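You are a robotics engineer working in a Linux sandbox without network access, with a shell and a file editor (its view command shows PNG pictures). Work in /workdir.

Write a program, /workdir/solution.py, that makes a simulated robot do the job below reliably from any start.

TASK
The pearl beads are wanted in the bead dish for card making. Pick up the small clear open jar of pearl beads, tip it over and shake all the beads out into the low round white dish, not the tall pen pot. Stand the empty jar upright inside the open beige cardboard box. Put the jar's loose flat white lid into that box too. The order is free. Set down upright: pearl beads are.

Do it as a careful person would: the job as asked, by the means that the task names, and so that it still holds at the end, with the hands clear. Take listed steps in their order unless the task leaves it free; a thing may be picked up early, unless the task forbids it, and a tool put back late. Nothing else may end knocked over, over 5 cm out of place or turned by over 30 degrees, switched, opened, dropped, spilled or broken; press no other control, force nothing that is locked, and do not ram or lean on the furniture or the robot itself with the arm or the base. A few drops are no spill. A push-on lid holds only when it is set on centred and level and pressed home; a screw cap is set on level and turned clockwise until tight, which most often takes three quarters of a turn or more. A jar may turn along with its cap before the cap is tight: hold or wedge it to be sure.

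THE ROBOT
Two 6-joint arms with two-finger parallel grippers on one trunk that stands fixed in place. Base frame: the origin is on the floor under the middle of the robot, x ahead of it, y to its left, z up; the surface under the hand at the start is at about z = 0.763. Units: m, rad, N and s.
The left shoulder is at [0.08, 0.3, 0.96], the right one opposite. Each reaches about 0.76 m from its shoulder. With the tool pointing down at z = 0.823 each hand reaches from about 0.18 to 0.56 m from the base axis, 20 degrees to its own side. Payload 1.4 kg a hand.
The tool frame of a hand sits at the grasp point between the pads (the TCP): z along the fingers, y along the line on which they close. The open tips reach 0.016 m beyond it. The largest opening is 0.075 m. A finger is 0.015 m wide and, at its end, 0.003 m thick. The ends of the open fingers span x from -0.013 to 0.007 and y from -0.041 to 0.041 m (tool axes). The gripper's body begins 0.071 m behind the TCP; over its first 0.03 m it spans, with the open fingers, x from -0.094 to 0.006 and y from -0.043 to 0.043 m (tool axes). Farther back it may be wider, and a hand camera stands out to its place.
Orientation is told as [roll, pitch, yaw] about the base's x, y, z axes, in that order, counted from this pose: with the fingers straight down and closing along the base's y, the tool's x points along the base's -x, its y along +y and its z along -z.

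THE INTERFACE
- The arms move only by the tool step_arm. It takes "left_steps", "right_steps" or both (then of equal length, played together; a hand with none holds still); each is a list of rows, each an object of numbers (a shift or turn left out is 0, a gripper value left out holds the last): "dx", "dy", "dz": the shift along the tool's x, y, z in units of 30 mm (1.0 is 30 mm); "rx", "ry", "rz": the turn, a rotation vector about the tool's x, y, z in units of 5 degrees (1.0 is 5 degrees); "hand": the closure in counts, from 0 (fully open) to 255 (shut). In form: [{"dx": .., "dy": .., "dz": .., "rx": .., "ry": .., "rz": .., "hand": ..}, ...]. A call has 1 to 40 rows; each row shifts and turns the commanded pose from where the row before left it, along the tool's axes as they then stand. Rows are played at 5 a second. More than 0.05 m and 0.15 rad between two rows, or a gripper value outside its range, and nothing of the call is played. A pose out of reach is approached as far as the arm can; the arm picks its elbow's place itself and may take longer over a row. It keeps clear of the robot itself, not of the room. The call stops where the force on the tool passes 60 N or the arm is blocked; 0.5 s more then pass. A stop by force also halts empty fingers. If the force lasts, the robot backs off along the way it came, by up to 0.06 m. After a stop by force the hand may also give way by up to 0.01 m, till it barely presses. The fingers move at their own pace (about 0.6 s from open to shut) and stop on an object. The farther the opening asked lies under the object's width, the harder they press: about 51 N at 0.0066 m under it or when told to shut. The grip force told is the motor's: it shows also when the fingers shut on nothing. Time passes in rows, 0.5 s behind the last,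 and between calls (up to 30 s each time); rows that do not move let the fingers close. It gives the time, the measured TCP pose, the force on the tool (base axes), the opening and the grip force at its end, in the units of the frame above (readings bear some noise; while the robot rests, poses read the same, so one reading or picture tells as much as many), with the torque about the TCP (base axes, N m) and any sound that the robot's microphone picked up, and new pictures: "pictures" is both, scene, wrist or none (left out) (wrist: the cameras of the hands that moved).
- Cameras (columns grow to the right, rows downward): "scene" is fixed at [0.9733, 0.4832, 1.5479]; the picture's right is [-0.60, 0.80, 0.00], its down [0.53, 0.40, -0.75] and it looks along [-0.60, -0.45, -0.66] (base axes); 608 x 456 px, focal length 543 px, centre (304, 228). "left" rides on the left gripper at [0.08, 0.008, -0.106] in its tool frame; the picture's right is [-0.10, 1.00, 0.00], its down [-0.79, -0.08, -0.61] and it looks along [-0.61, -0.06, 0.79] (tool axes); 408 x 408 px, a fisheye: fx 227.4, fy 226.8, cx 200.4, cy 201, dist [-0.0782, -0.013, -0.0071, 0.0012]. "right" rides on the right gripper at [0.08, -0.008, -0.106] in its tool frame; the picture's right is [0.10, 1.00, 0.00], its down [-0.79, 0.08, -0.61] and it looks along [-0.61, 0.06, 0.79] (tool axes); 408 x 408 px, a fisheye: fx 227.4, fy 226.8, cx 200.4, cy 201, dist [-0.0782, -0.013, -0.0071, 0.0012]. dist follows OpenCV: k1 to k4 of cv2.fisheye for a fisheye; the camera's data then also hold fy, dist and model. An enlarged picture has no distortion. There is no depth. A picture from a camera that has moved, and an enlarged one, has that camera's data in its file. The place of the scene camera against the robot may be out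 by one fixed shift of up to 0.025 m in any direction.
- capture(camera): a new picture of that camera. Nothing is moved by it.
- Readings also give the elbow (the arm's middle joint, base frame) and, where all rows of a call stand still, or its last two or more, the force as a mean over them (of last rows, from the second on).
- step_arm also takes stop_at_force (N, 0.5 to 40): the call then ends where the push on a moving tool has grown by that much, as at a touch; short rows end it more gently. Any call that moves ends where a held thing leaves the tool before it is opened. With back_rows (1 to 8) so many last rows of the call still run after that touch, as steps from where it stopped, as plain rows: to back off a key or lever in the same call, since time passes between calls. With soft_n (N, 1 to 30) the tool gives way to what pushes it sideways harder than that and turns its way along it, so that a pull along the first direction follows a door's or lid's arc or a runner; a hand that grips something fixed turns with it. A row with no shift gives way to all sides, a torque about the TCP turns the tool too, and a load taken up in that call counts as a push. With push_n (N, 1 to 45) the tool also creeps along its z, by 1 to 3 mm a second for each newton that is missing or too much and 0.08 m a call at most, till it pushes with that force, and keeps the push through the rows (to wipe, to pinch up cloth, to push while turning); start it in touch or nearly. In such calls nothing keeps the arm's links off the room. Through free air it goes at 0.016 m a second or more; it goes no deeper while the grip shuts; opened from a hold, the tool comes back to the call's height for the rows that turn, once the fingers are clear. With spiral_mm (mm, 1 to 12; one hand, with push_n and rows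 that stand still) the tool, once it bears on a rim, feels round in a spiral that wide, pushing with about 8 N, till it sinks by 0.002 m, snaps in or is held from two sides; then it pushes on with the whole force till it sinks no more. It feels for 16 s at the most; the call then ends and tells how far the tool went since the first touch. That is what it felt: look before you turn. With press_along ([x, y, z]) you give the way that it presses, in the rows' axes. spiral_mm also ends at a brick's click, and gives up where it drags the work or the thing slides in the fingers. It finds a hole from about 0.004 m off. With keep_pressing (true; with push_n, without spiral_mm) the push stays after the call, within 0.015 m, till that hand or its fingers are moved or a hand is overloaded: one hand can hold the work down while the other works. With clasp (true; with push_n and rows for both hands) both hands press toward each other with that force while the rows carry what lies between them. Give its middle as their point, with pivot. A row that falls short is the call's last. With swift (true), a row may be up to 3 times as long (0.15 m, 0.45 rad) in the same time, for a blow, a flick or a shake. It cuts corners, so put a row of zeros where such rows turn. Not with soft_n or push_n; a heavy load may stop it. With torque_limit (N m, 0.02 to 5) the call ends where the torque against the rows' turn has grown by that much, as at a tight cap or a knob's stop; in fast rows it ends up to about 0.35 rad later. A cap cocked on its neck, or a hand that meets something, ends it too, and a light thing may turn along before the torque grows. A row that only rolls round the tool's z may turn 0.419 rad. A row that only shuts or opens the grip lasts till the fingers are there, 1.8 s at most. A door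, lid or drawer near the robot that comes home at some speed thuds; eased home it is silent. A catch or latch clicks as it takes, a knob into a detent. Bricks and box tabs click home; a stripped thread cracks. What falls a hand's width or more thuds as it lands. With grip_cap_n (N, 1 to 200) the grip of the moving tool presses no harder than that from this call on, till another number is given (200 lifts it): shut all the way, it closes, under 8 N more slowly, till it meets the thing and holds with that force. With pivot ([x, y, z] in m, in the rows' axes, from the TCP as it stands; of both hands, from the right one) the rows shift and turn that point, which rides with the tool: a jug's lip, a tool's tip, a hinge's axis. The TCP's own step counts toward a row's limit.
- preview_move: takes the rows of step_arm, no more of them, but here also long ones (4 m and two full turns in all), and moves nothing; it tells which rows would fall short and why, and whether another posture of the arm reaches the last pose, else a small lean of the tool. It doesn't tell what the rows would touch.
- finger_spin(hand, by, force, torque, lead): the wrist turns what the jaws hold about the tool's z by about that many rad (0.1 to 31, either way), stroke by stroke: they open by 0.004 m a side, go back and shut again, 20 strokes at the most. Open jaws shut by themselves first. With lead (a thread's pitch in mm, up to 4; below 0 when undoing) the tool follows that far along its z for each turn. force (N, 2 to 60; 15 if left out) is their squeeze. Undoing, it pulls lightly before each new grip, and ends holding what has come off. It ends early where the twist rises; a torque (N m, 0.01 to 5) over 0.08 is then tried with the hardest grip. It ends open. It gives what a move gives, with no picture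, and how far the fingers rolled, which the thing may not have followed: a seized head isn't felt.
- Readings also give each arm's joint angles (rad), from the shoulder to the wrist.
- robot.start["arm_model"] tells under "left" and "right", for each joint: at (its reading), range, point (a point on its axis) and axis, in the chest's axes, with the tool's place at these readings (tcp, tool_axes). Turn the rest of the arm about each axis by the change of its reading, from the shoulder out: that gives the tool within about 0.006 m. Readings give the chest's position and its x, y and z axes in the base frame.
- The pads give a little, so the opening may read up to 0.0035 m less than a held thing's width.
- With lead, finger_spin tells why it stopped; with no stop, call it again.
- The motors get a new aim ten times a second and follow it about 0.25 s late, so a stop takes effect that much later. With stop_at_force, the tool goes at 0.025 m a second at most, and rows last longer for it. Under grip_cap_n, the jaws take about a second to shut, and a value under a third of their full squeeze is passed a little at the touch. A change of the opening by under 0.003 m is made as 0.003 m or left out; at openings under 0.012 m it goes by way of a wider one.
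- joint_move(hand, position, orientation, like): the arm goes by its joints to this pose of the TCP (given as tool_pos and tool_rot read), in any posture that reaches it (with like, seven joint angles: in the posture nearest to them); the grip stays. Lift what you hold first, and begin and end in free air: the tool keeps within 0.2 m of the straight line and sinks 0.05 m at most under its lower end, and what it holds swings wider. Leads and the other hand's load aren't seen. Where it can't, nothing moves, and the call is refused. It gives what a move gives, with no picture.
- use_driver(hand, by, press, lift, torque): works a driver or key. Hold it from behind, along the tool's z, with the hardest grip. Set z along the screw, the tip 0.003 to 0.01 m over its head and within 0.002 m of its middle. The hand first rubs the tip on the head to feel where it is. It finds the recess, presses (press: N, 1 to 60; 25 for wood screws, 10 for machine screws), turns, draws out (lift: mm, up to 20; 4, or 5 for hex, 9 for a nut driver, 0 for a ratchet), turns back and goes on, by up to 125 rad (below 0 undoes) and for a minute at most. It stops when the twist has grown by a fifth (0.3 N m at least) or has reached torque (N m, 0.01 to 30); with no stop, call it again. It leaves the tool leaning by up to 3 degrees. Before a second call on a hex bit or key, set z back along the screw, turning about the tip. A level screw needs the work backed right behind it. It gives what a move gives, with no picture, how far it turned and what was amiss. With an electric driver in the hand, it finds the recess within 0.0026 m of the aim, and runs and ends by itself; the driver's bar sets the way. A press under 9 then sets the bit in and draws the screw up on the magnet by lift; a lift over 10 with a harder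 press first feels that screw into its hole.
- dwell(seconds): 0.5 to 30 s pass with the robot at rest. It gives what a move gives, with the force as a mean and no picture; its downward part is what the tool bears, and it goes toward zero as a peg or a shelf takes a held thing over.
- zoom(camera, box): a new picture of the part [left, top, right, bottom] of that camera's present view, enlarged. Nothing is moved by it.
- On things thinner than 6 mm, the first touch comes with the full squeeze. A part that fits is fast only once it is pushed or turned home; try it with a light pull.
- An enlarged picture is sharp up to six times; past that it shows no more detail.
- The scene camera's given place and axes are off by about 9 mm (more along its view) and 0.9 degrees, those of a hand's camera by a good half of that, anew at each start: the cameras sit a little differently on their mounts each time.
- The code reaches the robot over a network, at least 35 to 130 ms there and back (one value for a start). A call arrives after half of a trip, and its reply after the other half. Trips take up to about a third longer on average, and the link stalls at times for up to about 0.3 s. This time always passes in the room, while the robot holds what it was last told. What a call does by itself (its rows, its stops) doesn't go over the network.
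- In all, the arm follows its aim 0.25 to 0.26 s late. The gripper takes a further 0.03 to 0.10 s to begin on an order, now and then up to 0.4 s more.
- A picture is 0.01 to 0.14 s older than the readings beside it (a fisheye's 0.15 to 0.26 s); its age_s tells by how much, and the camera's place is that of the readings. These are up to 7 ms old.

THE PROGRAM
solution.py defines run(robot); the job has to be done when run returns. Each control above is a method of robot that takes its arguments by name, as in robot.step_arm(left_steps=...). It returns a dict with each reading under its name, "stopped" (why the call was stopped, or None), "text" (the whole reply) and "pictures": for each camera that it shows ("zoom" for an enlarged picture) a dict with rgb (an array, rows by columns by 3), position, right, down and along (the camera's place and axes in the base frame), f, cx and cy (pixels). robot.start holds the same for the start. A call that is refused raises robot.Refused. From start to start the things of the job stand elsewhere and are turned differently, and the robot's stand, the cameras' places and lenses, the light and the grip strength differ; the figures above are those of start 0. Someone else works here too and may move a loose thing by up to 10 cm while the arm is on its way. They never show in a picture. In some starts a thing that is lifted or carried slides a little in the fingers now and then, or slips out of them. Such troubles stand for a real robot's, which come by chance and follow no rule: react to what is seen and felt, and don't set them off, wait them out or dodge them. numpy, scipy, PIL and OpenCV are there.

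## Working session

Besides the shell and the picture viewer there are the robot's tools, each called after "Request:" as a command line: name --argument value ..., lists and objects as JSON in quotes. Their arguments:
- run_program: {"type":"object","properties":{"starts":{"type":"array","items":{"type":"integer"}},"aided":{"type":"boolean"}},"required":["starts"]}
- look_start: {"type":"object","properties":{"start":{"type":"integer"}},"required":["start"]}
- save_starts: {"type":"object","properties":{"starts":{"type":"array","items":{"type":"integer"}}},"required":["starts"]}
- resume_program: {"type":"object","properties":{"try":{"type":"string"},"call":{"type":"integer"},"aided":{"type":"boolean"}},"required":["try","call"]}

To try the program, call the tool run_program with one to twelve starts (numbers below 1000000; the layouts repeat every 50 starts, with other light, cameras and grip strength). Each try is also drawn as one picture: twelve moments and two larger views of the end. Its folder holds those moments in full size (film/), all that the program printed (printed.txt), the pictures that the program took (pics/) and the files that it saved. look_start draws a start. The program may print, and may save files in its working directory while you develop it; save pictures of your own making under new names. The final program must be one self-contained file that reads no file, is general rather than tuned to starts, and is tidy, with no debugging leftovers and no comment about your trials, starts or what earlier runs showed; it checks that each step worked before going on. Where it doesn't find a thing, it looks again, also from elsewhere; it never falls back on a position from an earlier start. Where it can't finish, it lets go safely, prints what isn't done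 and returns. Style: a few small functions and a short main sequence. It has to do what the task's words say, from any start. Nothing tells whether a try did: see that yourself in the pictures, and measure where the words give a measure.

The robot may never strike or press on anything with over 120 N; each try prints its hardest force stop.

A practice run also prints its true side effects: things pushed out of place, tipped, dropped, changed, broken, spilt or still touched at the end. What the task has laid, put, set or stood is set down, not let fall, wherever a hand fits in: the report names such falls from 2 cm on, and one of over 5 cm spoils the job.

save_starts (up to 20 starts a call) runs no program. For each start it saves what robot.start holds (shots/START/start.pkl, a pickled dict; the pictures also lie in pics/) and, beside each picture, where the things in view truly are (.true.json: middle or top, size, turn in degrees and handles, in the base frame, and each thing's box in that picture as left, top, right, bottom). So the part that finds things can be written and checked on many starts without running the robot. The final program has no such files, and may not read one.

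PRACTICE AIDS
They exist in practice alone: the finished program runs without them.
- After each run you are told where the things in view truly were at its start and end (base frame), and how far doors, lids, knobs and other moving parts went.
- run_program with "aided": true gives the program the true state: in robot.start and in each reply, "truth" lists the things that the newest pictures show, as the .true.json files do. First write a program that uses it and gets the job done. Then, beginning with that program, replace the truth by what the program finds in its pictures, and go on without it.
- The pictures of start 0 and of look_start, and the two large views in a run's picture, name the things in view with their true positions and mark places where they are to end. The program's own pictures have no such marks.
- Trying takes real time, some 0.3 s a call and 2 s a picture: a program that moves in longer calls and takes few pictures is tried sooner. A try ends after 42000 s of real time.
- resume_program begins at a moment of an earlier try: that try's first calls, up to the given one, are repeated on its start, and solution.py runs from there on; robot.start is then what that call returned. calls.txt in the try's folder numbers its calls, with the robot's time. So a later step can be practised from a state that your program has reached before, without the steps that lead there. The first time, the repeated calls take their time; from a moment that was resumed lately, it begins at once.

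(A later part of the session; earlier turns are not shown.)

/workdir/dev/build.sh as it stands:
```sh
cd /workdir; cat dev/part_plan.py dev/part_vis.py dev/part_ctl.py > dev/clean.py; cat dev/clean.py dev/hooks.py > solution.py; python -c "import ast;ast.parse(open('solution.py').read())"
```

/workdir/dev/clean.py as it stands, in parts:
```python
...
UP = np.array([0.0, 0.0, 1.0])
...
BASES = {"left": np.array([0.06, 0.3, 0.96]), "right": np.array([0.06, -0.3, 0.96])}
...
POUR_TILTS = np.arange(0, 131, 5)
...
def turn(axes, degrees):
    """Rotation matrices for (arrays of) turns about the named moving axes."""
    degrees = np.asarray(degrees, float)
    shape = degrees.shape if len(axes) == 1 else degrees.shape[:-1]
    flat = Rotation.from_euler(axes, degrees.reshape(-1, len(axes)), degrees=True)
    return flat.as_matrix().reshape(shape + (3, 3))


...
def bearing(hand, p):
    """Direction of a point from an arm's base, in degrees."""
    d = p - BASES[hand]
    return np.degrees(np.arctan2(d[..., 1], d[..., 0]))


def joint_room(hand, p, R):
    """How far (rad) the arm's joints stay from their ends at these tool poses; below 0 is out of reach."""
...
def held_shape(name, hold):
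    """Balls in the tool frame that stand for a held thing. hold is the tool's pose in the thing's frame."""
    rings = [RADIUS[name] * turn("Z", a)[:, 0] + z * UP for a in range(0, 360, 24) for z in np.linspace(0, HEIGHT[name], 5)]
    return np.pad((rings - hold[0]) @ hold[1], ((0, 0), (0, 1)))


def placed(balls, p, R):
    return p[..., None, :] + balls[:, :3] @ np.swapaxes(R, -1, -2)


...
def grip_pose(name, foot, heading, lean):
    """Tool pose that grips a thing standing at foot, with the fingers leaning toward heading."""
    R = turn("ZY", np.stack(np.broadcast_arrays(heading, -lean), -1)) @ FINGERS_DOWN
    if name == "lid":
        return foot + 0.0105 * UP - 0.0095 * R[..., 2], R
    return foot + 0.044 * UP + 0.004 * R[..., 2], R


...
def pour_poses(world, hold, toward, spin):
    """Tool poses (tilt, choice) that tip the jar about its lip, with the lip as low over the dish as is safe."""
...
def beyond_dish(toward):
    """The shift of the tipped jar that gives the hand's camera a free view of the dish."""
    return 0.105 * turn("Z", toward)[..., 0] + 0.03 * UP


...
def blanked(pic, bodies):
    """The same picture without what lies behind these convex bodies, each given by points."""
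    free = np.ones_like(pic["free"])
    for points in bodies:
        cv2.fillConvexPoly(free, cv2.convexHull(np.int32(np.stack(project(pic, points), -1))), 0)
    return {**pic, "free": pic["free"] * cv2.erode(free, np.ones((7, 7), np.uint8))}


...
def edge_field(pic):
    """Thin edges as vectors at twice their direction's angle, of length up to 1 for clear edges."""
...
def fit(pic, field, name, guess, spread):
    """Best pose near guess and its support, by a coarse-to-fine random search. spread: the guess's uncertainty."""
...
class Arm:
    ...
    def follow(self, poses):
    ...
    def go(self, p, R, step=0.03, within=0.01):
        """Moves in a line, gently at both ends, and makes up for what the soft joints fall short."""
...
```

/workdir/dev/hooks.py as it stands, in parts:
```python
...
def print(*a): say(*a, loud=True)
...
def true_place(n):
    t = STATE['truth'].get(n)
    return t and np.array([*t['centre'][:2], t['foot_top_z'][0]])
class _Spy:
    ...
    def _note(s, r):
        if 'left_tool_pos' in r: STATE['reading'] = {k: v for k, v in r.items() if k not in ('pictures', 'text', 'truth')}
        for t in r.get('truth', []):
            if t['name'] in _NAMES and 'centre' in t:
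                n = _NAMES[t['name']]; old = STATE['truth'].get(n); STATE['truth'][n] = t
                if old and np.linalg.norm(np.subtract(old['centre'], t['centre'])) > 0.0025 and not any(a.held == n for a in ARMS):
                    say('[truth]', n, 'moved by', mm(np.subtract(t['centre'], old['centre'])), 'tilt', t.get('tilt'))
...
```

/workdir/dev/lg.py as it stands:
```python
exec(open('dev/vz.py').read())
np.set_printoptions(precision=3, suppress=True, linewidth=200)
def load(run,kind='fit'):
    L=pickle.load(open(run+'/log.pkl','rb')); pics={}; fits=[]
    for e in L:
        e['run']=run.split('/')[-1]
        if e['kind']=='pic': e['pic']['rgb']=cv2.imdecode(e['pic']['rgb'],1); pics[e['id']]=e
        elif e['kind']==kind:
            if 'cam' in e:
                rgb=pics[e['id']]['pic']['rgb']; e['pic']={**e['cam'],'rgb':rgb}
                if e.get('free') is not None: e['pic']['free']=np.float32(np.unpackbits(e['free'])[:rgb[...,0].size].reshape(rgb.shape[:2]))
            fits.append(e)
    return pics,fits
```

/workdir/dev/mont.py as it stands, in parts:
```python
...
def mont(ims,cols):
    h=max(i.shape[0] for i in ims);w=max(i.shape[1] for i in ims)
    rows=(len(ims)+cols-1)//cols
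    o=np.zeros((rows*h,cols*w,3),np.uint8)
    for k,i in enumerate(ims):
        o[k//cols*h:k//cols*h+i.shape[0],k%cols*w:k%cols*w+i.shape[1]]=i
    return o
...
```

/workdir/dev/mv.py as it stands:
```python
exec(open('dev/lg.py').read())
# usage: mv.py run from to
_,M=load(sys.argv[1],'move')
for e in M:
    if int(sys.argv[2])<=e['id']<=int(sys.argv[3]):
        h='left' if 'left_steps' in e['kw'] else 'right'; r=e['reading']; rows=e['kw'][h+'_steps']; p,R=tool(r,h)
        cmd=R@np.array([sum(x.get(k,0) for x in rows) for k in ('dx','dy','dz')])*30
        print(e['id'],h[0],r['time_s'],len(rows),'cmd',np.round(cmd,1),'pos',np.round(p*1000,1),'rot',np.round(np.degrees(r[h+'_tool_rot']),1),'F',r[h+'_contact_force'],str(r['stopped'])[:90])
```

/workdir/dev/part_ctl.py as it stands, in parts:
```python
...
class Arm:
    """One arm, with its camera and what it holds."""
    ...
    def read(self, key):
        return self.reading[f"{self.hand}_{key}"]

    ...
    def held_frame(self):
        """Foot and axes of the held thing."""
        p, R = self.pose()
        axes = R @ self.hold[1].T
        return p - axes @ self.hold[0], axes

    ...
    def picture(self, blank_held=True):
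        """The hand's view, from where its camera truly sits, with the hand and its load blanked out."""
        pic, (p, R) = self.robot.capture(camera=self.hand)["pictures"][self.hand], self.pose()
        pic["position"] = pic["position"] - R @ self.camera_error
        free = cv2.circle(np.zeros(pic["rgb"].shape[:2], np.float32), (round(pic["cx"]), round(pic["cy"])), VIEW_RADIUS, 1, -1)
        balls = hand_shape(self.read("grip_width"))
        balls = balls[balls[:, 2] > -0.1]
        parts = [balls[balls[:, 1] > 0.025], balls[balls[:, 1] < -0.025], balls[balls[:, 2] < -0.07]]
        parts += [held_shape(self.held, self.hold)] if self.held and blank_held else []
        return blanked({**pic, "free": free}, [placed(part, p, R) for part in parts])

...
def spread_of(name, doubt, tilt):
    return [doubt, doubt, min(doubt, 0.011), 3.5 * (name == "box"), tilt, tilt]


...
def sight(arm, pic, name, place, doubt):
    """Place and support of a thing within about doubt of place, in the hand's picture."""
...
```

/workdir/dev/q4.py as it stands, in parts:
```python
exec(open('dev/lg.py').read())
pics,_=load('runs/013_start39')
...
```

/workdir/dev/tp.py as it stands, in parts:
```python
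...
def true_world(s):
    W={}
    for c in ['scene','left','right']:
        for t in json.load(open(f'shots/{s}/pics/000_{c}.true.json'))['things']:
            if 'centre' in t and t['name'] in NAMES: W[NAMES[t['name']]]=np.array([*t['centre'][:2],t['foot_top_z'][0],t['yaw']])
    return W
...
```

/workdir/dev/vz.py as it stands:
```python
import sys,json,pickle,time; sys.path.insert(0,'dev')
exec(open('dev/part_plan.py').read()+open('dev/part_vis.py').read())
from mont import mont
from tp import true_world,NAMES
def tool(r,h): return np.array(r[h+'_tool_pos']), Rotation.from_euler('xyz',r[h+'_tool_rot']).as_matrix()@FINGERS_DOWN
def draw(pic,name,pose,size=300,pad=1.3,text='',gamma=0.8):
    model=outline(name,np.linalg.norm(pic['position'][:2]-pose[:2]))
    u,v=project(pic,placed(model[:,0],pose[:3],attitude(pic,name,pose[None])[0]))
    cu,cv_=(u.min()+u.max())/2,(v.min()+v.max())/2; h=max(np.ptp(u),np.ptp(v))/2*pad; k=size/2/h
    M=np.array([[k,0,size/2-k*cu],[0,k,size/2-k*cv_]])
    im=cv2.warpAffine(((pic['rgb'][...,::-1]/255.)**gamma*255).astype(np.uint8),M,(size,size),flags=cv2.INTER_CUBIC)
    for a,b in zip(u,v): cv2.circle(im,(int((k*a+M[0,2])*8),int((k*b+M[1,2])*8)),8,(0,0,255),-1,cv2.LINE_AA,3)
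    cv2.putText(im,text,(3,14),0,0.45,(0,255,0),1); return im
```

View /workdir/dev/out/a.png

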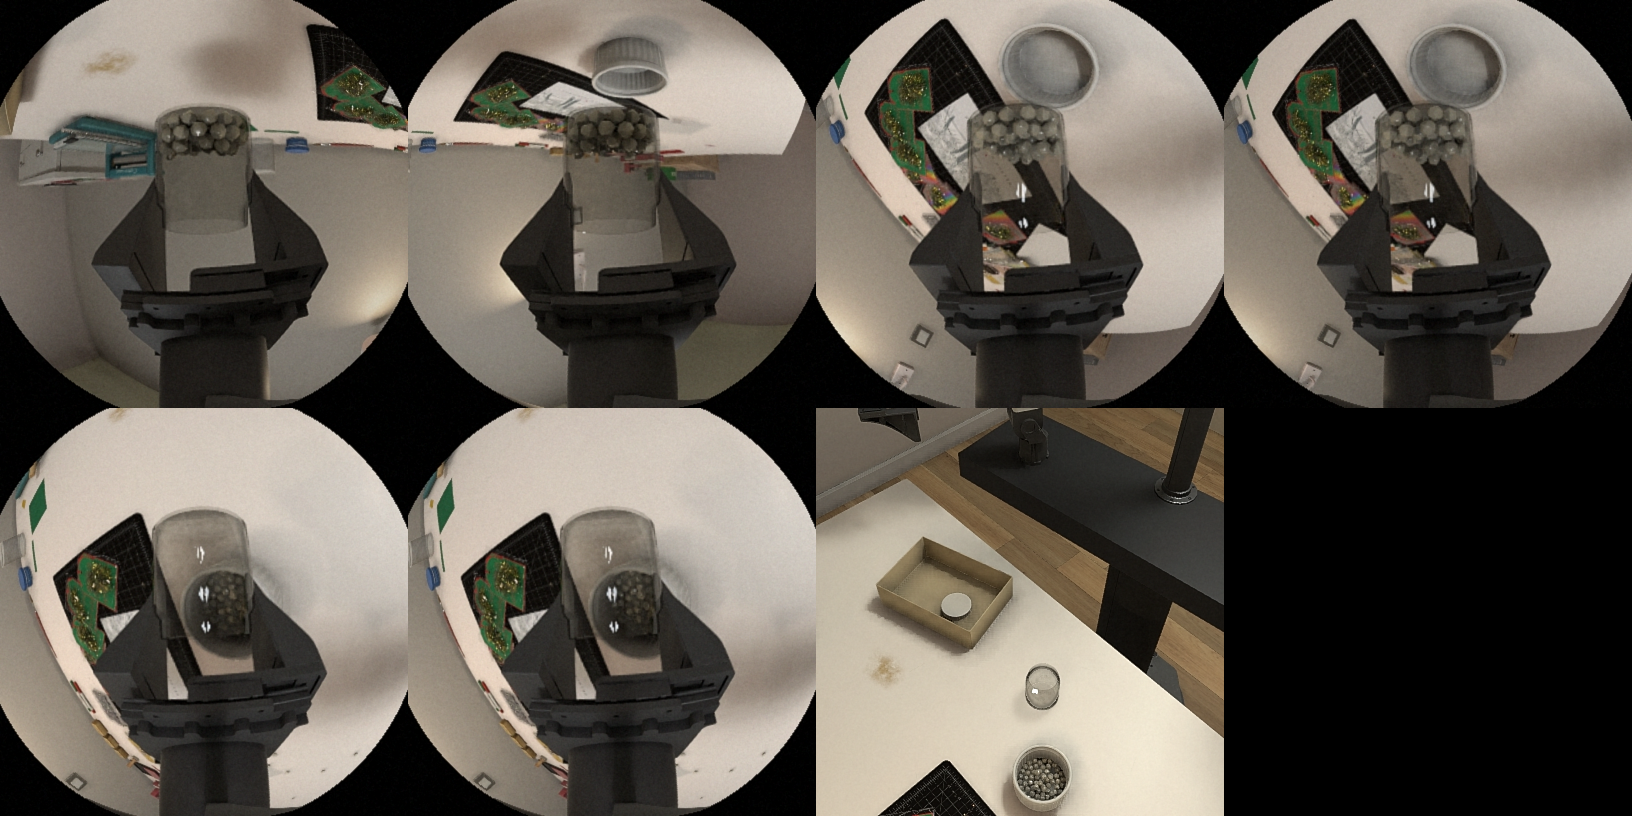

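```bash
cd /workdir && cat > dev/mk.py <<'E'
exec(open('dev/lg.py').read()); exec(open('dev/part_ctl.py').read())
import glob
def mm(v): return np.round(np.asarray(v,float)*1000).astype(int)
def tfoot(t): return np.r_[t['centre'][:2],t['foot_top_z'][0]]
class Rob:
    def __init__(s,e): s.start=e['reading']; s.e=e
    def capture(s,camera): return {'pictures':{camera:dict(s.e['pic'])}}
def mock(pics,fits,i):
    e=pics[i]; hand=min(BASES,key=lambda h:np.linalg.norm(np.array(e['reading'][h+'_tool_pos'])-e['pic']['position']))
    a=Arm(Rob(e),hand); a.camera_error=[f for f in fits if f['name']=='fingers'][list(BASES).index(hand)]['pose'][:3]
    if hand in e.get('holds',{}): a.hold=e['holds'][hand]; a.held='jar' if a.hold[0][2]>0.03 else 'lid'
    return a
E
cat > dev/q5.py <<'E'
exec(open('dev/mk.py').read())
ims=[]; E=[]
for run in sorted(glob.glob('runs/01[023]*')):
    pics,fits=load(run)
    for i in pics:
        if 'dist' not in pics[i]['pic']: continue
        a=mock(pics,fits,i)
        if a.held!='jar' or i-1 in pics: continue
        f,ax=a.held_frame(); tilt=np.degrees(np.arccos(ax[2,2]))
        if tilt<45: continue
        T=pics[i]['truth']; ej=f+0.033*ax[:,2]-T['jar']['centre']; u=ax[:,2]*[1,1,0]; u/=np.linalg.norm(u); B=np.array([u,np.cross(UP,u),UP])
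        guess=np.r_[tfoot(T['dish'])+ej,0]; o=[]
        if tilt<58: pic=a.picture()
        else:
            pic=a.picture(blank_held=False); S=held_shape('jar',a.hold).reshape(-1,5,4)[:,:3].reshape(-1,4); pic=blanked(pic,[placed(S,*a.pose())])
        for d in ([0.006,-0.006,0.006],[-0.006,0.006,-0.006]):
            pl,sh=sight(a,pic,'dish',guess+[*d,0],0.006); o.append(f"{sh:.2f} {mm(B@(pl-guess)[:3])}")
        print(run[5:],i,round(tilt),T['jar']['tilt'],*o)
        if tilt>58:
            pose,s=fit(pic,edge_field(pic),'dish',np.r_[pl,0,0],spread_of('dish',0.002,3)); p2=dict(pic); p2['rgb']=np.uint8(pic['rgb']*(0.5+0.5*pic['free'][...,None])); ims.append(draw(p2,'dish',pose,220,1.3,f"{run[5:]} {s:.2f}",0.6))
cv2.imwrite('dev/out/a.png',mont(ims,7))
E
python dev/q5.py
```

```text
010_start11 76 50 51 0.71 [1 7 3] 0.71 [1 7 3]
010_start11 94 130 131 0.45 [ -1 -21 -14] 0.45 [ -1 -21 -14]
010_start11 98 130 131 0.41 [ 2 -6 -1] 0.43 [  1 -22 -16]
010_start11 101 130 131 0.40 [7 0 6] 0.42 [ -4 -24 -15]
010_start11 103 71 72 0.44 [ 3 -7  4] 0.44 [ 3 -7  4]
010_start2 101 50 48 0.57 [-1  1  3] 0.57 [-1  1  3]
010_start2 118 131 129 0.39 [-1 -6  2] 0.39 [-1  0 -5]
010_start2 121 130 128 0.39 [  6 -10   9] 0.42 [  3  11 -15]
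010_start2 124 130 128 0.39 [ 8 -4  5] 0.40 [ -3  11 -16]
010_start2 126 70 68 0.41 [ 2 -5 -2] 0.41 [ 2 -5 -2]
010_start2 132 50 48 0.67 [-1  5  5] 0.67 [-1  5  5]
010_start2 150 130 128 0.39 [-1 -1 -1] 0.39 [-1  0 -2]
010_start2 153 130 128 0.41 [ 4 -7  6] 0.42 [ 3  2 -8]
010_start2 156 130 128 0.41 [ 4 -6  3] 0.42 [ 1  1 -9]
010_start2 158 71 68 0.40 [3 5 4] 0.40 [3 5 4]
010_start27 99 50 52 0.59 [ 1 -5  4] 0.59 [ 3 -2  4]
010_start27 116 130 131 0.41 [ 3 -3  2] 0.41 [ 3 -3  2]
010_start27 119 130 132 0.42 [ 4 -7  5] 0.43 [ -8   3 -10]
010_start27 122 130 131 0.42 [ 6 -5  4] 0.42 [ 5 -4  4]
010_start27 124 71 73 0.42 [-1  1  3] 0.42 [-1  1  3]Traceback (most recent call last):
  File "/workdir/dev/q5.py", line 4, in <module>
    pics,fits=load(run)
              ~~~~^^^^^
  File "<string>", line 4, in load
FileNotFoundError: [Errno 2] No such file or directory: 'runs/010_start32/log.pkl'
```

View /workdir/dev/out/a.png

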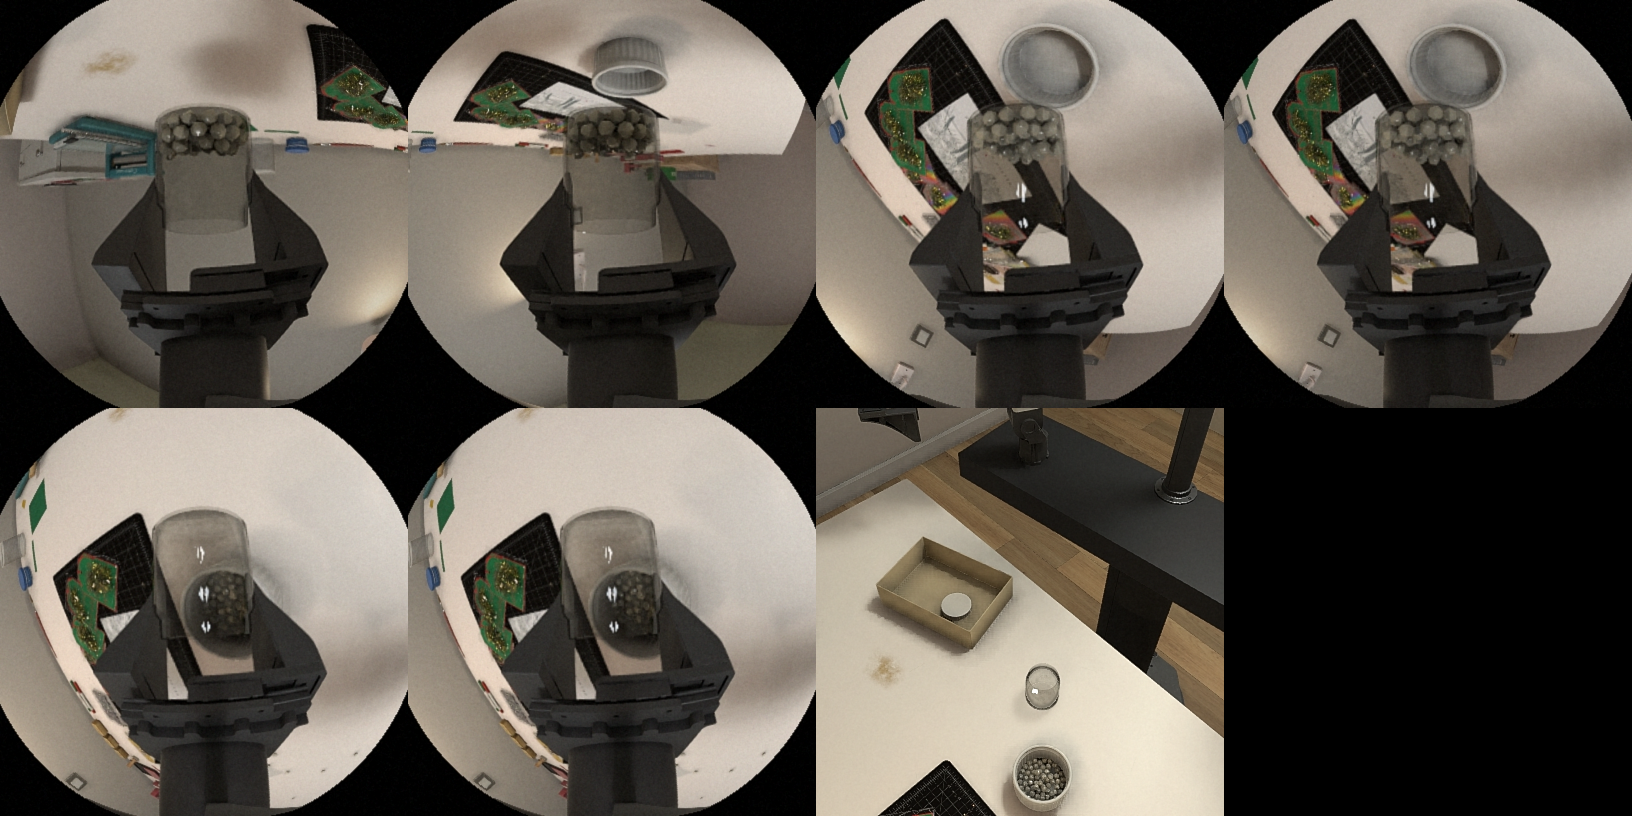

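```bash
cd /workdir && sed -i "s#for run in sorted(glob.glob('runs/01\[023\]\*')):#for run in [r[:-8] for r in sorted(glob.glob('runs/01[23]*/log.pkl'))]:#; s/if tilt<45: continue/if tilt<45 or tilt>100: continue/" dev/q5.py && python dev/q5.py; du -sh runs/013*/log.pkl | tr '\n' ' '
```

```text
012_start24 70 50 52 0.62 [1 1 2] 0.62 [2 1 2]
012_start24 75 64 65 0.42 [2 4 7] 0.42 [2 5 7]
012_start24 97 70 72 0.41 [0 3 4] 0.41 [4 5 3]
012_start32 69 50 51 0.73 [-2 -1  2] 0.73 [-2 -1  2]
012_start32 75 64 66 0.44 [-2 -4  4] 0.44 [-2 -4  4]
012_start32 101 70 72 0.44 [ 2 -4  3] 0.44 [ 2 -4  3]
013_start26 74 50 50 0.65 [-2  7  4] 0.65 [-2  7  4]
013_start26 100 71 70 0.36 [-11  -4  11] 0.36 [2 4 5]
013_start30 78 50 48 0.77 [ 0 -2  1] 0.77 [ 0 -2  1]
013_start30 108 71 69 0.42 [2 5 4] 0.42 [2 5 4]
013_start36 122 50 52 0.75 [-1  4  1] 0.75 [-1  5  2]
013_start36 148 70 72 0.46 [-3 -3 -1] 0.46 [-3 -3 -1]
013_start37 78 50 46 0.63 [-2 -2  2] 0.63 [-2 -2  3]
013_start37 102 71 66 0.37 [-10   6  12] 0.34 [ 11  17 -10]
013_start39 108 50 51 0.66 [-2 11  6] 0.66 [-2 11  6]
013_start39 136 71 65 0.45 [-2  3 14] 0.44 [  4 -12   1]
013_start7 83 50 53 0.60 [ -1 -18   3] 0.60 [ 0 -2  3]
013_start7 107 71 74 0.43 [ 2 -7  6] 0.42 [  1   5 -12]
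13M	runs/013_start26/log.pkl 12M	runs/013_start30/log.pkl 12M	runs/013_start36/log.pkl 12M	runs/013_start37/log.pkl 18M	runs/013_start39/log.pkl 17M	runs/013_start7/log.pkl 
```

View /workdir/dev/out/a.png

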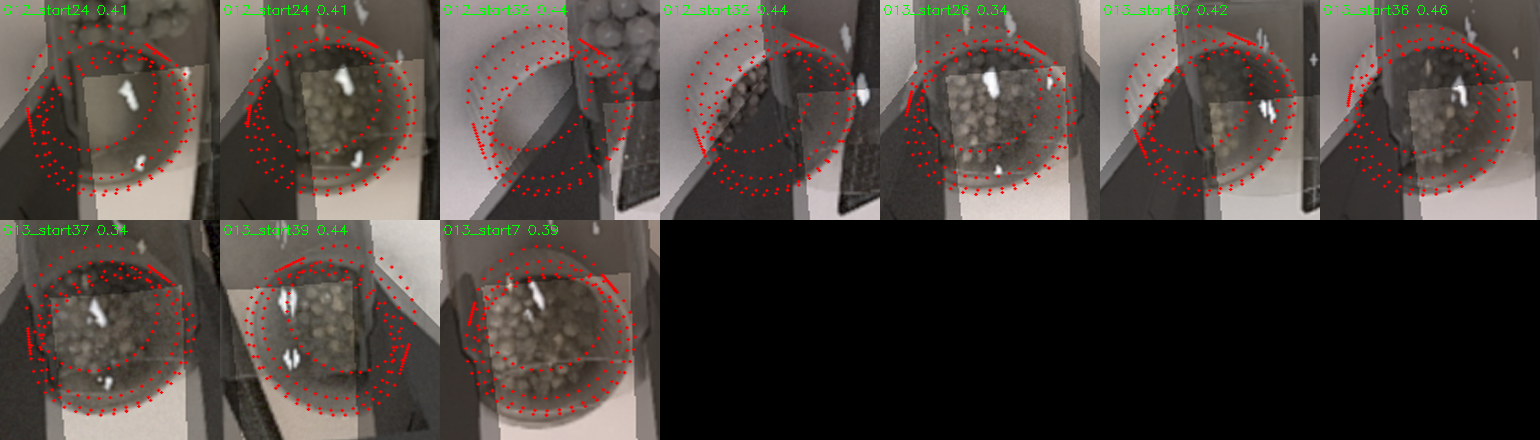

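```bash
cd /workdir && cat > dev/q6.py <<'E'
exec(open('dev/mk.py').read())
pics,fits=load('runs/013_start39'); print(pics[137]['truth']['dish'],pics[137]['truth']['jar']); a=mock(pics,fits,109); print(a.hold[0].tolist(),a.hold[1].tolist(),a.camera_error.tolist())
hold=grip_pose('jar',np.zeros(3),0,57)
for s in (39,30,32,38,20,9,5,0):
    W=true_world(s); hand='right' if s in(20,34) else 'left'
    toward, start = [a.ravel() for a in np.meshgrid(np.arange(0, 360, 6), np.arange(-114, 115, 6))]
    spin = bearing(hand, W["dish"][:3]) + start - toward; keep=np.cos(np.radians(spin))>0.6; toward,spin=toward[keep],spin[keep]
    p,R,lip=pour_poses(W,hold,toward,spin); early=POUR_TILTS<=50
    r1=joint_room(hand,p,R); r2=joint_room(hand,p[early]+beyond_dish(toward),R[early]); drop=lip[(POUR_TILTS>=85)&(POUR_TILTS<=115)].mean(0)-0.046; o=f'{s} b{bearing(hand,W["dish"][:3]):.0f}'
    for room,th in ((np.minimum(r1.min(0),r2.min(0)),0.14),(np.minimum(r1.min(0),r2.min(0)),0.05),(np.minimum(r1[10:].min(0),r2[-1]),0.05)):
        i=np.where(room>th,drop,1).argmin(); o+=f' | tw{toward[i]} sp{(spin[i]+180)%360-180:.0f} {mm(lip[[18,20,22,24,26],i]-0.046)} bind@{r1[:,i].argmin()*5}'
    print(o)
E
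python dev/q6.py; grep -n "^ *10[89]\b\|^ *110\b" runs/013_start39/calls.txt | cut -c1-100; sed -n 108,111p runs/013_start39/calls.txt | cut -c1-100
```

```text
{'name': 'bead dish', 'centre': [0.579, 0.155, 0.777], 'size': [0.09, 0.088, 0.046], 'yaw': -101.0, 'tilt': 0, 'foot_top_z': [0.754, 0.8]} {'name': 'pearl beads jar', 'centre': [0.555, 0.113, 0.849], 'size': [0.058, 0.058, 0.066], 'yaw': 152.0, 'tilt': 65, 'foot_top_z': [0.799, 0.9]}
[0.004269301237962863, 0.0, 0.04311514670929806] [[-0.5428040274318415, 0.004439781326154397, 0.8398476505566641], [0.004689429991720425, 0.9999864608823907, -0.002255503993268061], [-0.8398462937050597, 0.0027141101095618514, -0.5428174983879829]] [-0.0002985195251953132, 0.003178037841311808, 0.010070575422308239]
39 b-16 | tw252 sp26 [20 18 23 31 35] bind@0 | tw72 sp-22 [18 16 20 29 34] bind@130 | tw240 sp14 [17 15 16 26 31] bind@0
30 b-12 | tw78 sp-24 [19 17 21 30 34] bind@0 | tw78 sp-24 [19 17 21 30 34] bind@0 | tw84 sp-18 [18 15 18 27 32] bind@0
32 b-10 | tw186 sp50 [27 36 46 67 84] bind@0 | tw264 sp32 [22 21 27 38 49] bind@115 | tw258 sp26 [20 18 23 31 35] bind@0
38 b-8 | tw78 sp-26 [20 18 23 31 35] bind@130 | tw84 sp-20 [18 15 19 28 33] bind@0 | tw84 sp-14 [17 15 16 26 31] bind@0
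20 b64 | tw336 sp28 [21 19 24 32 36] bind@130 | tw150 sp-26 [20 18 23 31 35] bind@125 | tw162 sp-20 [18 15 19 28 33] bind@0
9 b12 | tw282 sp12 [17 14 16 24 30] bind@130 | tw276 sp12 [17 14 16 24 30] bind@0 | tw120 sp-0 [18 15 15 18 25] bind@0
5 b4 | tw276 sp10 [17 15 14 22 29] bind@0 | tw276 sp10 [17 15 14 22 29] bind@0 | tw252 sp4 [18 15 15 19 27] bind@0
0 b10 | tw96 sp-14 [17 15 16 26 31] bind@130 | tw276 sp10 [17 15 14 22 29] bind@0 | tw108 sp4 [18 15 15 19 27] bind@0
108:108 161.0 s capture
109:109 161.4 s capture
110:110 166.9 s step_arm
108 161.0 s capture
109 161.4 s capture
110 166.9 s step_arm
111 167.8 s step_arm
```

```bash
cd /workdir && cat > dev/e6.py <<'E'

def run(robot):
    ALONG, ACROSS, H = PARAM
    arm = Arm(robot, 'left'); arm.held = 'jar'
    arm.hold = (np.array([0.0043, 0, 0.0431]), np.array([[-0.5428, 0.00444, 0.83985], [0.00469, 0.99999, -0.00226], [-0.83985, 0.00271, -0.54282]]))
    T = {}
    def upd():
        for t in arm.reading.get('truth', []): T[t['name']] = t
    arm.reading = robot.step_arm(left_steps=[{}], pictures='both'); upd()
    toward, spin = 72, -22; u = turn('Z', toward)[:, 0]; w = np.cross(UP, u)
    def lip():
        j = T['pearl beads jar']; a = np.radians(j['tilt'])
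        l = np.subtract(j['centre'], T['bead dish']['centre']) + 0.033 * (u * np.sin(a) + UP * np.cos(a)) + 0.025 * (u * np.cos(a) - UP * np.sin(a)) - 0.023 * UP
        return j['tilt'], *np.round(np.array([l @ u, l @ w, l[2]]) * 1000).astype(int).tolist()
    out = []
    for k in [10, 10] + list(range(11, 27)):
        f, ax = arm.held_frame(); e = f + 0.033 * ax[:, 2] - T['pearl beads jar']['centre']
        world = {'dish': np.r_[np.array([0.579, 0.155, 0.754]) + e, 0], 'box': np.array([0.42, -0.217, 0.754, 11])}
        p, R, l = pour_poses(world, arm.hold, toward, spin)
        short = np.interp(k * 5, [100, 130], [0.014, 0.019])
        P = p[k, 0] + (short + ALONG) * u + ACROSS * w + (H - 0.017) * UP
        arm.go(P, R[k, 0], 0.012 if k == 10 else 0.005, 0.005); upd()
        if k in (16, 18, 20, 22, 24, 26): out.append(lip())
        if PICS and 14 <= k <= 25: robot.zoom(camera='left', box=[120, 90, 300, 270])
    print(PARAM, out)
    arm.follow(list(zip(p[25:9:-1, 0] + P - p[26, 0], R[25:9:-1, 0]))); robot.capture(camera='left')
E
cat > dev/x.sh <<'E'
cd /workdir; (cat dev/clean.py dev/$1; echo "PARAM=$2; PICS=${3:-0}") > solution.py
E
bash dev/x.sh e6.py "(-0.006,0,0.017)" 1
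```

```text
(no output)
```

Request:
resume_program --try "013_start39" --call 109 --aided true

```text
start 39: the program ran to its end; ended at 188 s after 33 calls; force stops 0; side effects: jar pearls tipped; jar pearls is still touched; picture: runs/014_start39/film.png
truly, at the start (base frame, m): pearl beads jar middle [0.674, -0.06, 0.787], turned 21.0 degrees; bead dish middle [0.579, 0.155, 0.777], turned -101.0 degrees; card box top [0.42, -0.217, 0.756], turned -169.0 degrees; jar lid middle [0.465, 0.064, 0.76], turned -96.0 degrees; card box middle [0.42, -0.217, 0.784], turned -169.0 degrees; press cover plate middle [0.75, -0.46, 0.797], turned to 0.0 degrees (shut 0.0, open 108.0); press bed middle [0.752, -0.459, 0.789], slid to 0.0 (shut 0.0, open 0.25); cover of the winter card middle [0.77, 0.211, 0.758], turned to -0.0 degrees (shut 0.0, open 170.0); paper sheet middle [0.735, 0.492, 0.756], its own corners [[0.729, 0.62, 0.755], [0.615, 0.538, 0.755], [0.741, 0.363, 0.758], [0.855, 0.445, 0.758]], 100% lying open; paper sheet middle [0.738, 0.496, 0.756], its own corners [[0.729, 0.624, 0.755], [0.618, 0.54, 0.755], [0.748, 0.368, 0.758], [0.859, 0.452, 0.758]], 100% lying open
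truly, at the end (base frame, m): pearl beads jar middle [0.559, 0.106, 0.83], turned 147.0 degrees; bead dish middle [0.581, 0.155, 0.777], turned -100.0 degrees; card box top [0.42, -0.217, 0.756], turned -169.0 degrees; jar lid middle [0.424, -0.186, 0.764], turned -109.0 degrees; card box middle [0.42, -0.217, 0.784], turned -169.0 degrees; gift tag middle [0.781, 0.052, 0.764], turned -130.0 degrees; cover of the winter card middle [0.77, 0.211, 0.758], turned to -0.0 degrees (shut 0.0, open 170.0); craft mat middle [0.825, 0.225, 0.756], turned -96.0 degrees; gift tag middle [0.864, 0.07, 0.765], turned -137.0 degrees; gift tag middle [0.899, 0.133, 0.77], turned -133.0 degrees; gift tag middle [0.912, 0.168, 0.766], turned -113.0 degrees; gift tag middle [0.837, 0.36, 0.767], turned -83.0 degrees; gift tag middle [0.903, 0.281, 0.764], turned -76.0 degrees; gift tag middle [0.916, 0.241, 0.769], turned -73.0 degrees
truly, parts that move: press cover plate turns from 0 (shut) to 108 (open) degrees: 0 at the start, 0 to 0 on the way, 0 at the end; press bed slides from 0 (shut) to 250 (open) mm: 0 at the start, 0 to 0 on the way, 0 at the end; cover of the winter card turns from 0 (shut) to 170 (open) degrees: -0 at the start, -0 to -0 on the way, -0 at the end; press crank turns from 0 (shut) to 1800 (open) degrees: 0 at the start, 0 to 0 on the way, 0 at the end
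(-0.006, 0, 0.017) [(80, -4, -1, 26), (90, -6, -1, 19), (100, -5, 0, 19), (110, -6, 0, 20), (123, -7, 1, 28), (133, -7, -1, 32)]
```

```bash
cd /workdir && cat > dev/q7.py <<'E'
exec(open('dev/lg.py').read())
import glob
fs=sorted(glob.glob(sys.argv[1]+'/pics/*.png')); print([f.split('/')[-1] for f in fs])
ims=[cv2.resize(np.uint8((cv2.imread(f)/255.)**0.6*255),(260,260),interpolation=cv2.INTER_AREA) for f in fs if 'zoom' in f]+[cv2.resize(cv2.imread(fs[-1]),(260,260))]
cv2.imwrite('dev/out/a.png',mont(ims,7))
E
python dev/q7.py runs/014_start39 >/dev/null; bash dev/x.sh e6.py "(-0.019,0,0.035)"
```

```text
(no output)
```

View /workdir/dev/out/a.png

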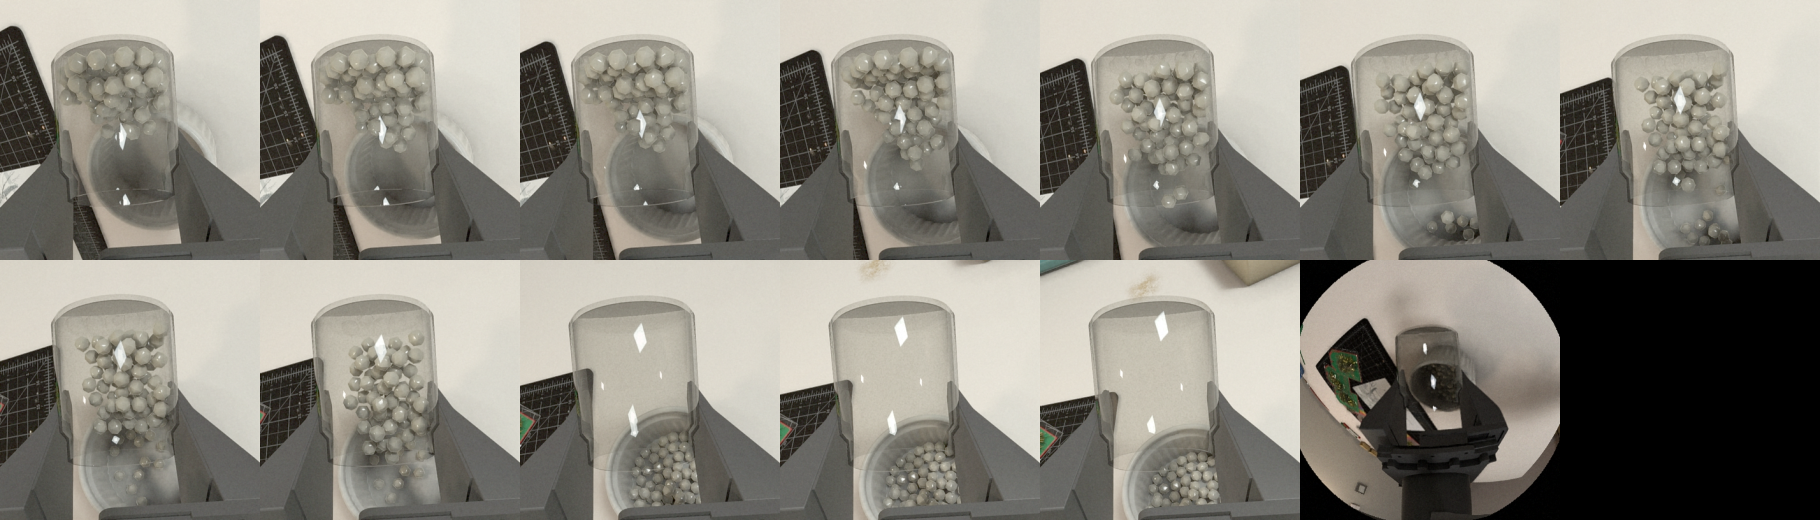

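Request:
resume_program --try "013_start39" --call 109 --aided true

```text
start 39: the program ran to its end; ended at 188 s after 22 calls; force stops 0; side effects: jar pearls tipped; jar pearls is still touched; picture: runs/015_start39/film.png
truly, at the start (base frame, m): pearl beads jar middle [0.674, -0.06, 0.787], turned 21.0 degrees; bead dish middle [0.579, 0.155, 0.777], turned -101.0 degrees; card box top [0.42, -0.217, 0.756], turned -169.0 degrees; jar lid middle [0.465, 0.064, 0.76], turned -96.0 degrees; card box middle [0.42, -0.217, 0.784], turned -169.0 degrees; press cover plate middle [0.75, -0.46, 0.797], turned to 0.0 degrees (shut 0.0, open 108.0); press bed middle [0.752, -0.459, 0.789], slid to 0.0 (shut 0.0, open 0.25); cover of the winter card middle [0.77, 0.211, 0.758], turned to -0.0 degrees (shut 0.0, open 170.0); paper sheet middle [0.735, 0.492, 0.756], its own corners [[0.729, 0.62, 0.755], [0.615, 0.538, 0.755], [0.741, 0.363, 0.758], [0.855, 0.445, 0.758]], 100% lying open; paper sheet middle [0.738, 0.496, 0.756], its own corners [[0.729, 0.624, 0.755], [0.618, 0.54, 0.755], [0.748, 0.368, 0.758], [0.859, 0.452, 0.758]], 100% lying open
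truly, at the end (base frame, m): pearl beads jar middle [0.555, 0.096, 0.847], turned 146.0 degrees; bead dish middle [0.579, 0.155, 0.777], turned -101.0 degrees; card box top [0.42, -0.217, 0.756], turned -169.0 degrees; jar lid middle [0.424, -0.186, 0.764], turned -109.0 degrees; card box middle [0.42, -0.217, 0.784], turned -169.0 degrees; gift tag middle [0.781, 0.052, 0.764], turned -130.0 degrees; cover of the winter card middle [0.77, 0.211, 0.758], turned to -0.0 degrees (shut 0.0, open 170.0); craft mat middle [0.825, 0.225, 0.756], turned -96.0 degrees; gift tag middle [0.864, 0.07, 0.765], turned -137.0 degrees; gift tag middle [0.899, 0.133, 0.77], turned -133.0 degrees; gift tag middle [0.912, 0.168, 0.766], turned -113.0 degrees; gift tag middle [0.837, 0.36, 0.767], turned -83.0 degrees; gift tag middle [0.903, 0.281, 0.764], turned -76.0 degrees; gift tag middle [0.916, 0.241, 0.769], turned -73.0 degrees
truly, parts that move: press cover plate turns from 0 (shut) to 108 (open) degrees: 0 at the start, 0 to 0 on the way, 0 at the end; press bed slides from 0 (shut) to 250 (open) mm: 0 at the start, 0 to 0 on the way, 0 at the end; cover of the winter card turns from 0 (shut) to 170 (open) degrees: -0 at the start, -0 to -0 on the way, -0 at the end
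(-0.019, 0, 0.035) [(77, -17, 1, 47), (87, -17, 0, 42), (97, -16, 0, 39), (107, -17, -1, 41), (117, -17, 1, 49), (127, -17, 0, 54)]
```

```bash
cd /workdir && bash dev/x.sh e6.py "(-0.033,0.010,0.028)"
```

```text
(no output)
```

Request:
resume_program --try "013_start39" --call 109 --aided true

```text
start 39: the program ran to its end; ended at 190 s after 23 calls; force stops 0; side effects: jar pearls tipped; jar pearls is still touched; picture: runs/016_start39/film.png
truly, at the start (base frame, m): pearl beads jar middle [0.674, -0.06, 0.787], turned 21.0 degrees; bead dish middle [0.579, 0.155, 0.777], turned -101.0 degrees; card box top [0.42, -0.217, 0.756], turned -169.0 degrees; jar lid middle [0.465, 0.064, 0.76], turned -96.0 degrees; card box middle [0.42, -0.217, 0.784], turned -169.0 degrees; press cover plate middle [0.75, -0.46, 0.797], turned to 0.0 degrees (shut 0.0, open 108.0); press bed middle [0.752, -0.459, 0.789], slid to 0.0 (shut 0.0, open 0.25); cover of the winter card middle [0.77, 0.211, 0.758], turned to -0.0 degrees (shut 0.0, open 170.0); paper sheet middle [0.735, 0.492, 0.756], its own corners [[0.729, 0.62, 0.755], [0.615, 0.538, 0.755], [0.741, 0.363, 0.758], [0.855, 0.445, 0.758]], 100% lying open; paper sheet middle [0.738, 0.496, 0.756], its own corners [[0.729, 0.624, 0.755], [0.618, 0.54, 0.755], [0.748, 0.368, 0.758], [0.859, 0.452, 0.758]], 100% lying open
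truly, at the end (base frame, m): pearl beads jar middle [0.541, 0.087, 0.838], turned 145.0 degrees; bead dish middle [0.578, 0.154, 0.777], turned -100.0 degrees; card box top [0.42, -0.217, 0.756], turned -169.0 degrees; jar lid middle [0.424, -0.186, 0.764], turned -109.0 degrees; card box middle [0.42, -0.217, 0.784], turned -169.0 degrees; gift tag middle [0.781, 0.052, 0.764], turned -130.0 degrees; cover of the winter card middle [0.77, 0.211, 0.758], turned to -0.0 degrees (shut 0.0, open 170.0); craft mat middle [0.825, 0.225, 0.756], turned -96.0 degrees; gift tag middle [0.864, 0.07, 0.765], turned -137.0 degrees; gift tag middle [0.899, 0.133, 0.77], turned -133.0 degrees; gift tag middle [0.912, 0.168, 0.766], turned -113.0 degrees; gift tag middle [0.837, 0.36, 0.767], turned -83.0 degrees; gift tag middle [0.903, 0.281, 0.764], turned -76.0 degrees; gift tag middle [0.916, 0.241, 0.769], turned -73.0 degrees
truly, parts that move: press cover plate turns from 0 (shut) to 108 (open) degrees: 0 at the start, 0 to 0 on the way, 0 at the end; press bed slides from 0 (shut) to 250 (open) mm: 0 at the start, 0 to 0 on the way, 0 at the end; cover of the winter card turns from 0 (shut) to 170 (open) degrees: -0 at the start, -0 to -0 on the way, -0 at the end
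(-0.033, 0.01, 0.028) [(74, -31, 9, 40), (83, -29, 11, 35), (94, -29, 9, 30), (104, -30, 9, 38), (114, -27, 9, 45), (124, -29, 9, 48)]
```

```bash
cd /workdir && sed -n '/plan_grip \[.lid/,/lower/p' runs/013_start26/detail.txt | cut -c1-130 | grep -v check_hold; sed -n '/plan_grip \[.lid/,/lower/p' runs/013_start30/detail.txt | cut -c1-130; python dev/mv.py runs/013_start30 22 32 | cut -c1-150
```

```text
  #11 plan_grip ['lid'] 8 right 3
  #14 sight<home_in<pick lid 0.76 d=[2, 25, -11] [0.  1.8 0. ] off [-1, 7, 0]
  #17 sight<home_in<pick lid 0.83 d=[0, 3, 3] [ 0.   1.1 -0.3] off [0, 5, 2]
  #20 sight<home_in<pick lid 0.80 d=[1, 0, 1] [ 0.   1.2 -0.7] off [0, 5, 2]
  #22 t=28.1 fingers right 0 w=0.0582 F=[-9.2, -8.7, 1.8]
  #25   hold lid bel-true [-1, 5, 3] tilt bel 0 true 0
  #25 plan_put ['right', 'lid'] 7 [ 0.629 -0.179  0.752] 35.967716387606345
  #26 [truth] jar moved by [10, -16, 0] tilt 0
  #27   hold lid bel-true [2, 1, -2] tilt bel 0 true 1
  #28 sight<home_in<put box 0.58 d=[1, -11, -4] [120.3  -0.3   1.1] off [0, -3, -2]
  #28   => home_in box 0.25 d [-1, 0, 7] off [-22, -62, 10]
  #28   => home_in box 0.29 d [-2, -10, 2] off [16, -81, 4]
  #28   => home_in box 0.22 d [-4, -3, 7] off [-16, -94, 10]
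  #28   => home_in box 0.24 d [15, 9, -4] off [-36, -63, -2]
  #28 plan_put ['right', 'lid'] 7 [ 0.632 -0.189  0.75 ] 34.95844153409045
  #36 lower lid dz -16 vs expected 1 True F [-2.6, -1.0, 3.9] true over table 4 tilt 1
  #11 plan_grip ['lid'] 18 right 4
  #15 sight<home_in<pick lid 0.85 d=[-18, -1, 9] [ 0.   3.2 -0.5] off [-3, 14, 4]
  #20 sight<home_in<pick lid 0.84 d=[5, 2, -1] [ 0.   3.2 -1.7] off [2, 10, 3]
  #25 sight<home_in<pick lid 0.70 d=[3, 2, 2] [ 0.   3.8 -2.1] off [4, 10, 4]
  #30 [truth] lid moved by [39, 23, 3] tilt 7
  #30 t=34.8 fingers right 0 w=0.0579 F=[-4.8, -3.6, 4.8]
  #33 check_hold<pick<next_step lid 0.36 d=[-4, -1, -3] [0.  0.4 0.9] 
  #33 check_hold<pick<next_step lid 0.47 d=[-11, -2, 4] [ 0.  -0.1 -3.6] 
  #33 [slid] lid [-12, -2, 4] tilt 0.0
  #33   hold lid bel-true [-1, 6, 9] tilt bel 1 true 7
  #33 plan_put ['right', 'lid'] 18 [ 0.638 -0.286  0.769] 25.428838007272937
  #35 check_hold<put<next_step lid 0.60 d=[0, 2, -3] [0.  1.8 3.7] 
  #35 check_hold<put<next_step lid 0.63 d=[4, 2, -4] [0.  1.4 2.3] 
  #35   hold lid bel-true [2, -5, 6] tilt bel 1 true 5
  #36 sight<home_in<put box 0.65 d=[0, -5, 1] [41.1  1.5 -2.6] off [7, 0, 4]
  #36 plan_put ['right', 'lid'] 18 [ 0.631 -0.294  0.768] 24.56103593038951
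  #42 lower lid dz -9 vs expected 8 True F [-0.3, -1.0, 3.6] true over table 3 tilt 5
22 r 28.2 1 cmd [6.1 2.9 0.1] pos [488.4  80.3 788.9] rot [  0.4 -31.2  41.8] F [-9.7, -8.2, 3.0] None
23 r 28.9 1 cmd [5.5 3.1 0.8] pos [488.8  80.5 789.1] rot [  0.2 -31.2  41.9] F [-4.1, -3.7, 5.2] None
24 r 29.7 1 cmd [5.1 2.9 0.7] pos [489.6  80.7 789.4] rot [  0.3 -31.5  42. ] F [0.1, 0.9, 4.9] None
26 r 30.8 2 cmd [ 7.2  4.2 -2.8] pos [489.7  80.8 788.4] rot [  0.4 -31.6  42.2] F [-7.8, -6.8, 8.8] None
27 r 31.7 2 cmd [ 7.2  4.  -1.9] pos [490.2  81.  788.1] rot [  0.3 -31.2  42.3] F [-14.0, -11.3, 11.0] None
28 r 32.7 2 cmd [ 6.7  3.8 -1.6] pos [490.9  81.1 788.1] rot [  0.3 -30.9  42.3] F [-6.9, -5.9, 13.4] None
29 r 33.6 2 cmd [ 6.   3.7 -1.5] pos [491.1  81.3 787.4] rot [  0.3 -30.9  42.2] F [-12.0, -10.8, 16.5] None
30 r 34.8 2 cmd [0. 0. 0.] pos [534.4 107.3 793.5] rot [ -1.4 -43.4  40.3] F [-4.8, -3.6, 4.8] None
31 r 38.4 15 cmd [-45.2 -28.7 101. ] pos [482.4  68.5 864.6] rot [ -0.4 -30.6  41. ] F [3.9, 3.3, 0.0] None
32 r 39.7 4 cmd [-2.4  2.4 22.8] pos [478.9  69.3 885.8] rot [  0.2 -30.   42.4] F [-3.5, -3.0, -3.4] None
```

```bash
cd /workdir && python dev/mv.py runs/013_start26 19 27 | cut -c1-150; cat > dev/q8.py <<'E'
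exec(open('dev/mk.py').read())
# lead of the command over the reading
for run in [r[:-8] for r in sorted(glob.glob(sys.argv[1]+'*/log.pkl'))]:
    _,M=load(run,'move'); cmd={}; out=[]
    for e in M:
        h='left' if 'left_steps' in e['kw'] else 'right'; p,R=tool(e['reading'],h)
        if h not in cmd or e['reading']['stopped'] or 'push_n' in e['kw']: cmd[h]=(p.copy(),R.copy()); continue
        q,Q=cmd[h]
        for x in e['kw'][h+'_steps']:
            q=q+Q@np.array([x.get(k,0) for k in('dx','dy','dz')])*0.03; Q=Q@Rotation.from_rotvec(np.array([x.get(k,0) for k in('rx','ry','rz')])*5,degrees=True).as_matrix()
        cmd[h]=(q,Q); out.append((np.linalg.norm((q-p)[:2]),q[2]-p[2],np.degrees(Rotation.from_matrix(Q@R.T).magnitude()),e['id']))
    o=np.array(out); print(run[5:],'xy',mm(np.percentile(o[:,0],[50,90,100])),'at',int(o[o[:,0].argmax(),3]),'z',mm(np.percentile(o[:,1],[0,10,50,90,100])),'deg',np.round(np.percentile(o[:,2],[50,90,100]),1))
E
python dev/q8.py runs/013
```

```text
19 r 25.9 1 cmd [2.2 1.4 3.2] pos [496.3 104.1 773.1] rot [  0.1 -26.5  42.7] F [-6.1, -5.6, 0.9] None
21 r 26.9 1 cmd [-0.4 -0.2 -2.7] pos [497.2 105.3 771.8] rot [  0.  -26.1  42.8] F [-9.6, -9.1, 0.8] None
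22 r 28.1 2 cmd [0. 0. 0.] pos [496.5 105.7 771.9] rot [  0.  -25.9  42.9] F [-9.2, -8.7, 1.8] None
23 r 29.3 3 cmd [-0.9 -1.9 19.9] pos [492.1 100.1 774.8] rot [  0.  -24.8  42.8] F [5.7, 5.2, -1.7] None
24 r 30.5 3 cmd [ 2.9  3.2 17.1] pos [496.3 104.2 800.7] rot [  0.1 -26.3  42.8] F [0.3, 0.7, -0.3] None
26 r 35.7 18 cmd [  61.4 -323.5   92.6] pos [ 578.9 -212.6  888.6] rot [  0.  -26.1  35.6] F [-3.2, 0.0, -0.9] None
013_start26 xy [4 6 8] at 132 z [-19 -14  -3  27  35] deg [1.2 1.8 3.4]
013_start30 xy [ 4  6 48] at 29 z [-22 -16  -2  17  29] deg [ 1.2  2.2 12.6]
013_start36 xy [ 3  6 12] at 24 z [-21 -15  -5  20  35] deg [1.  2.1 3.5]
013_start37 xy [ 3  7 15] at 25 z [-19 -12  -3  24  36] deg [1.3 2.7 3.5]
013_start39 xy [ 3  5 11] at 25 z [-22 -14  -1  12  29] deg [1.2 2.3 3.2]
013_start7 xy [3 6 8] at 26 z [-12  -8  -1  14  21] deg [1.  1.6 2.9]
```

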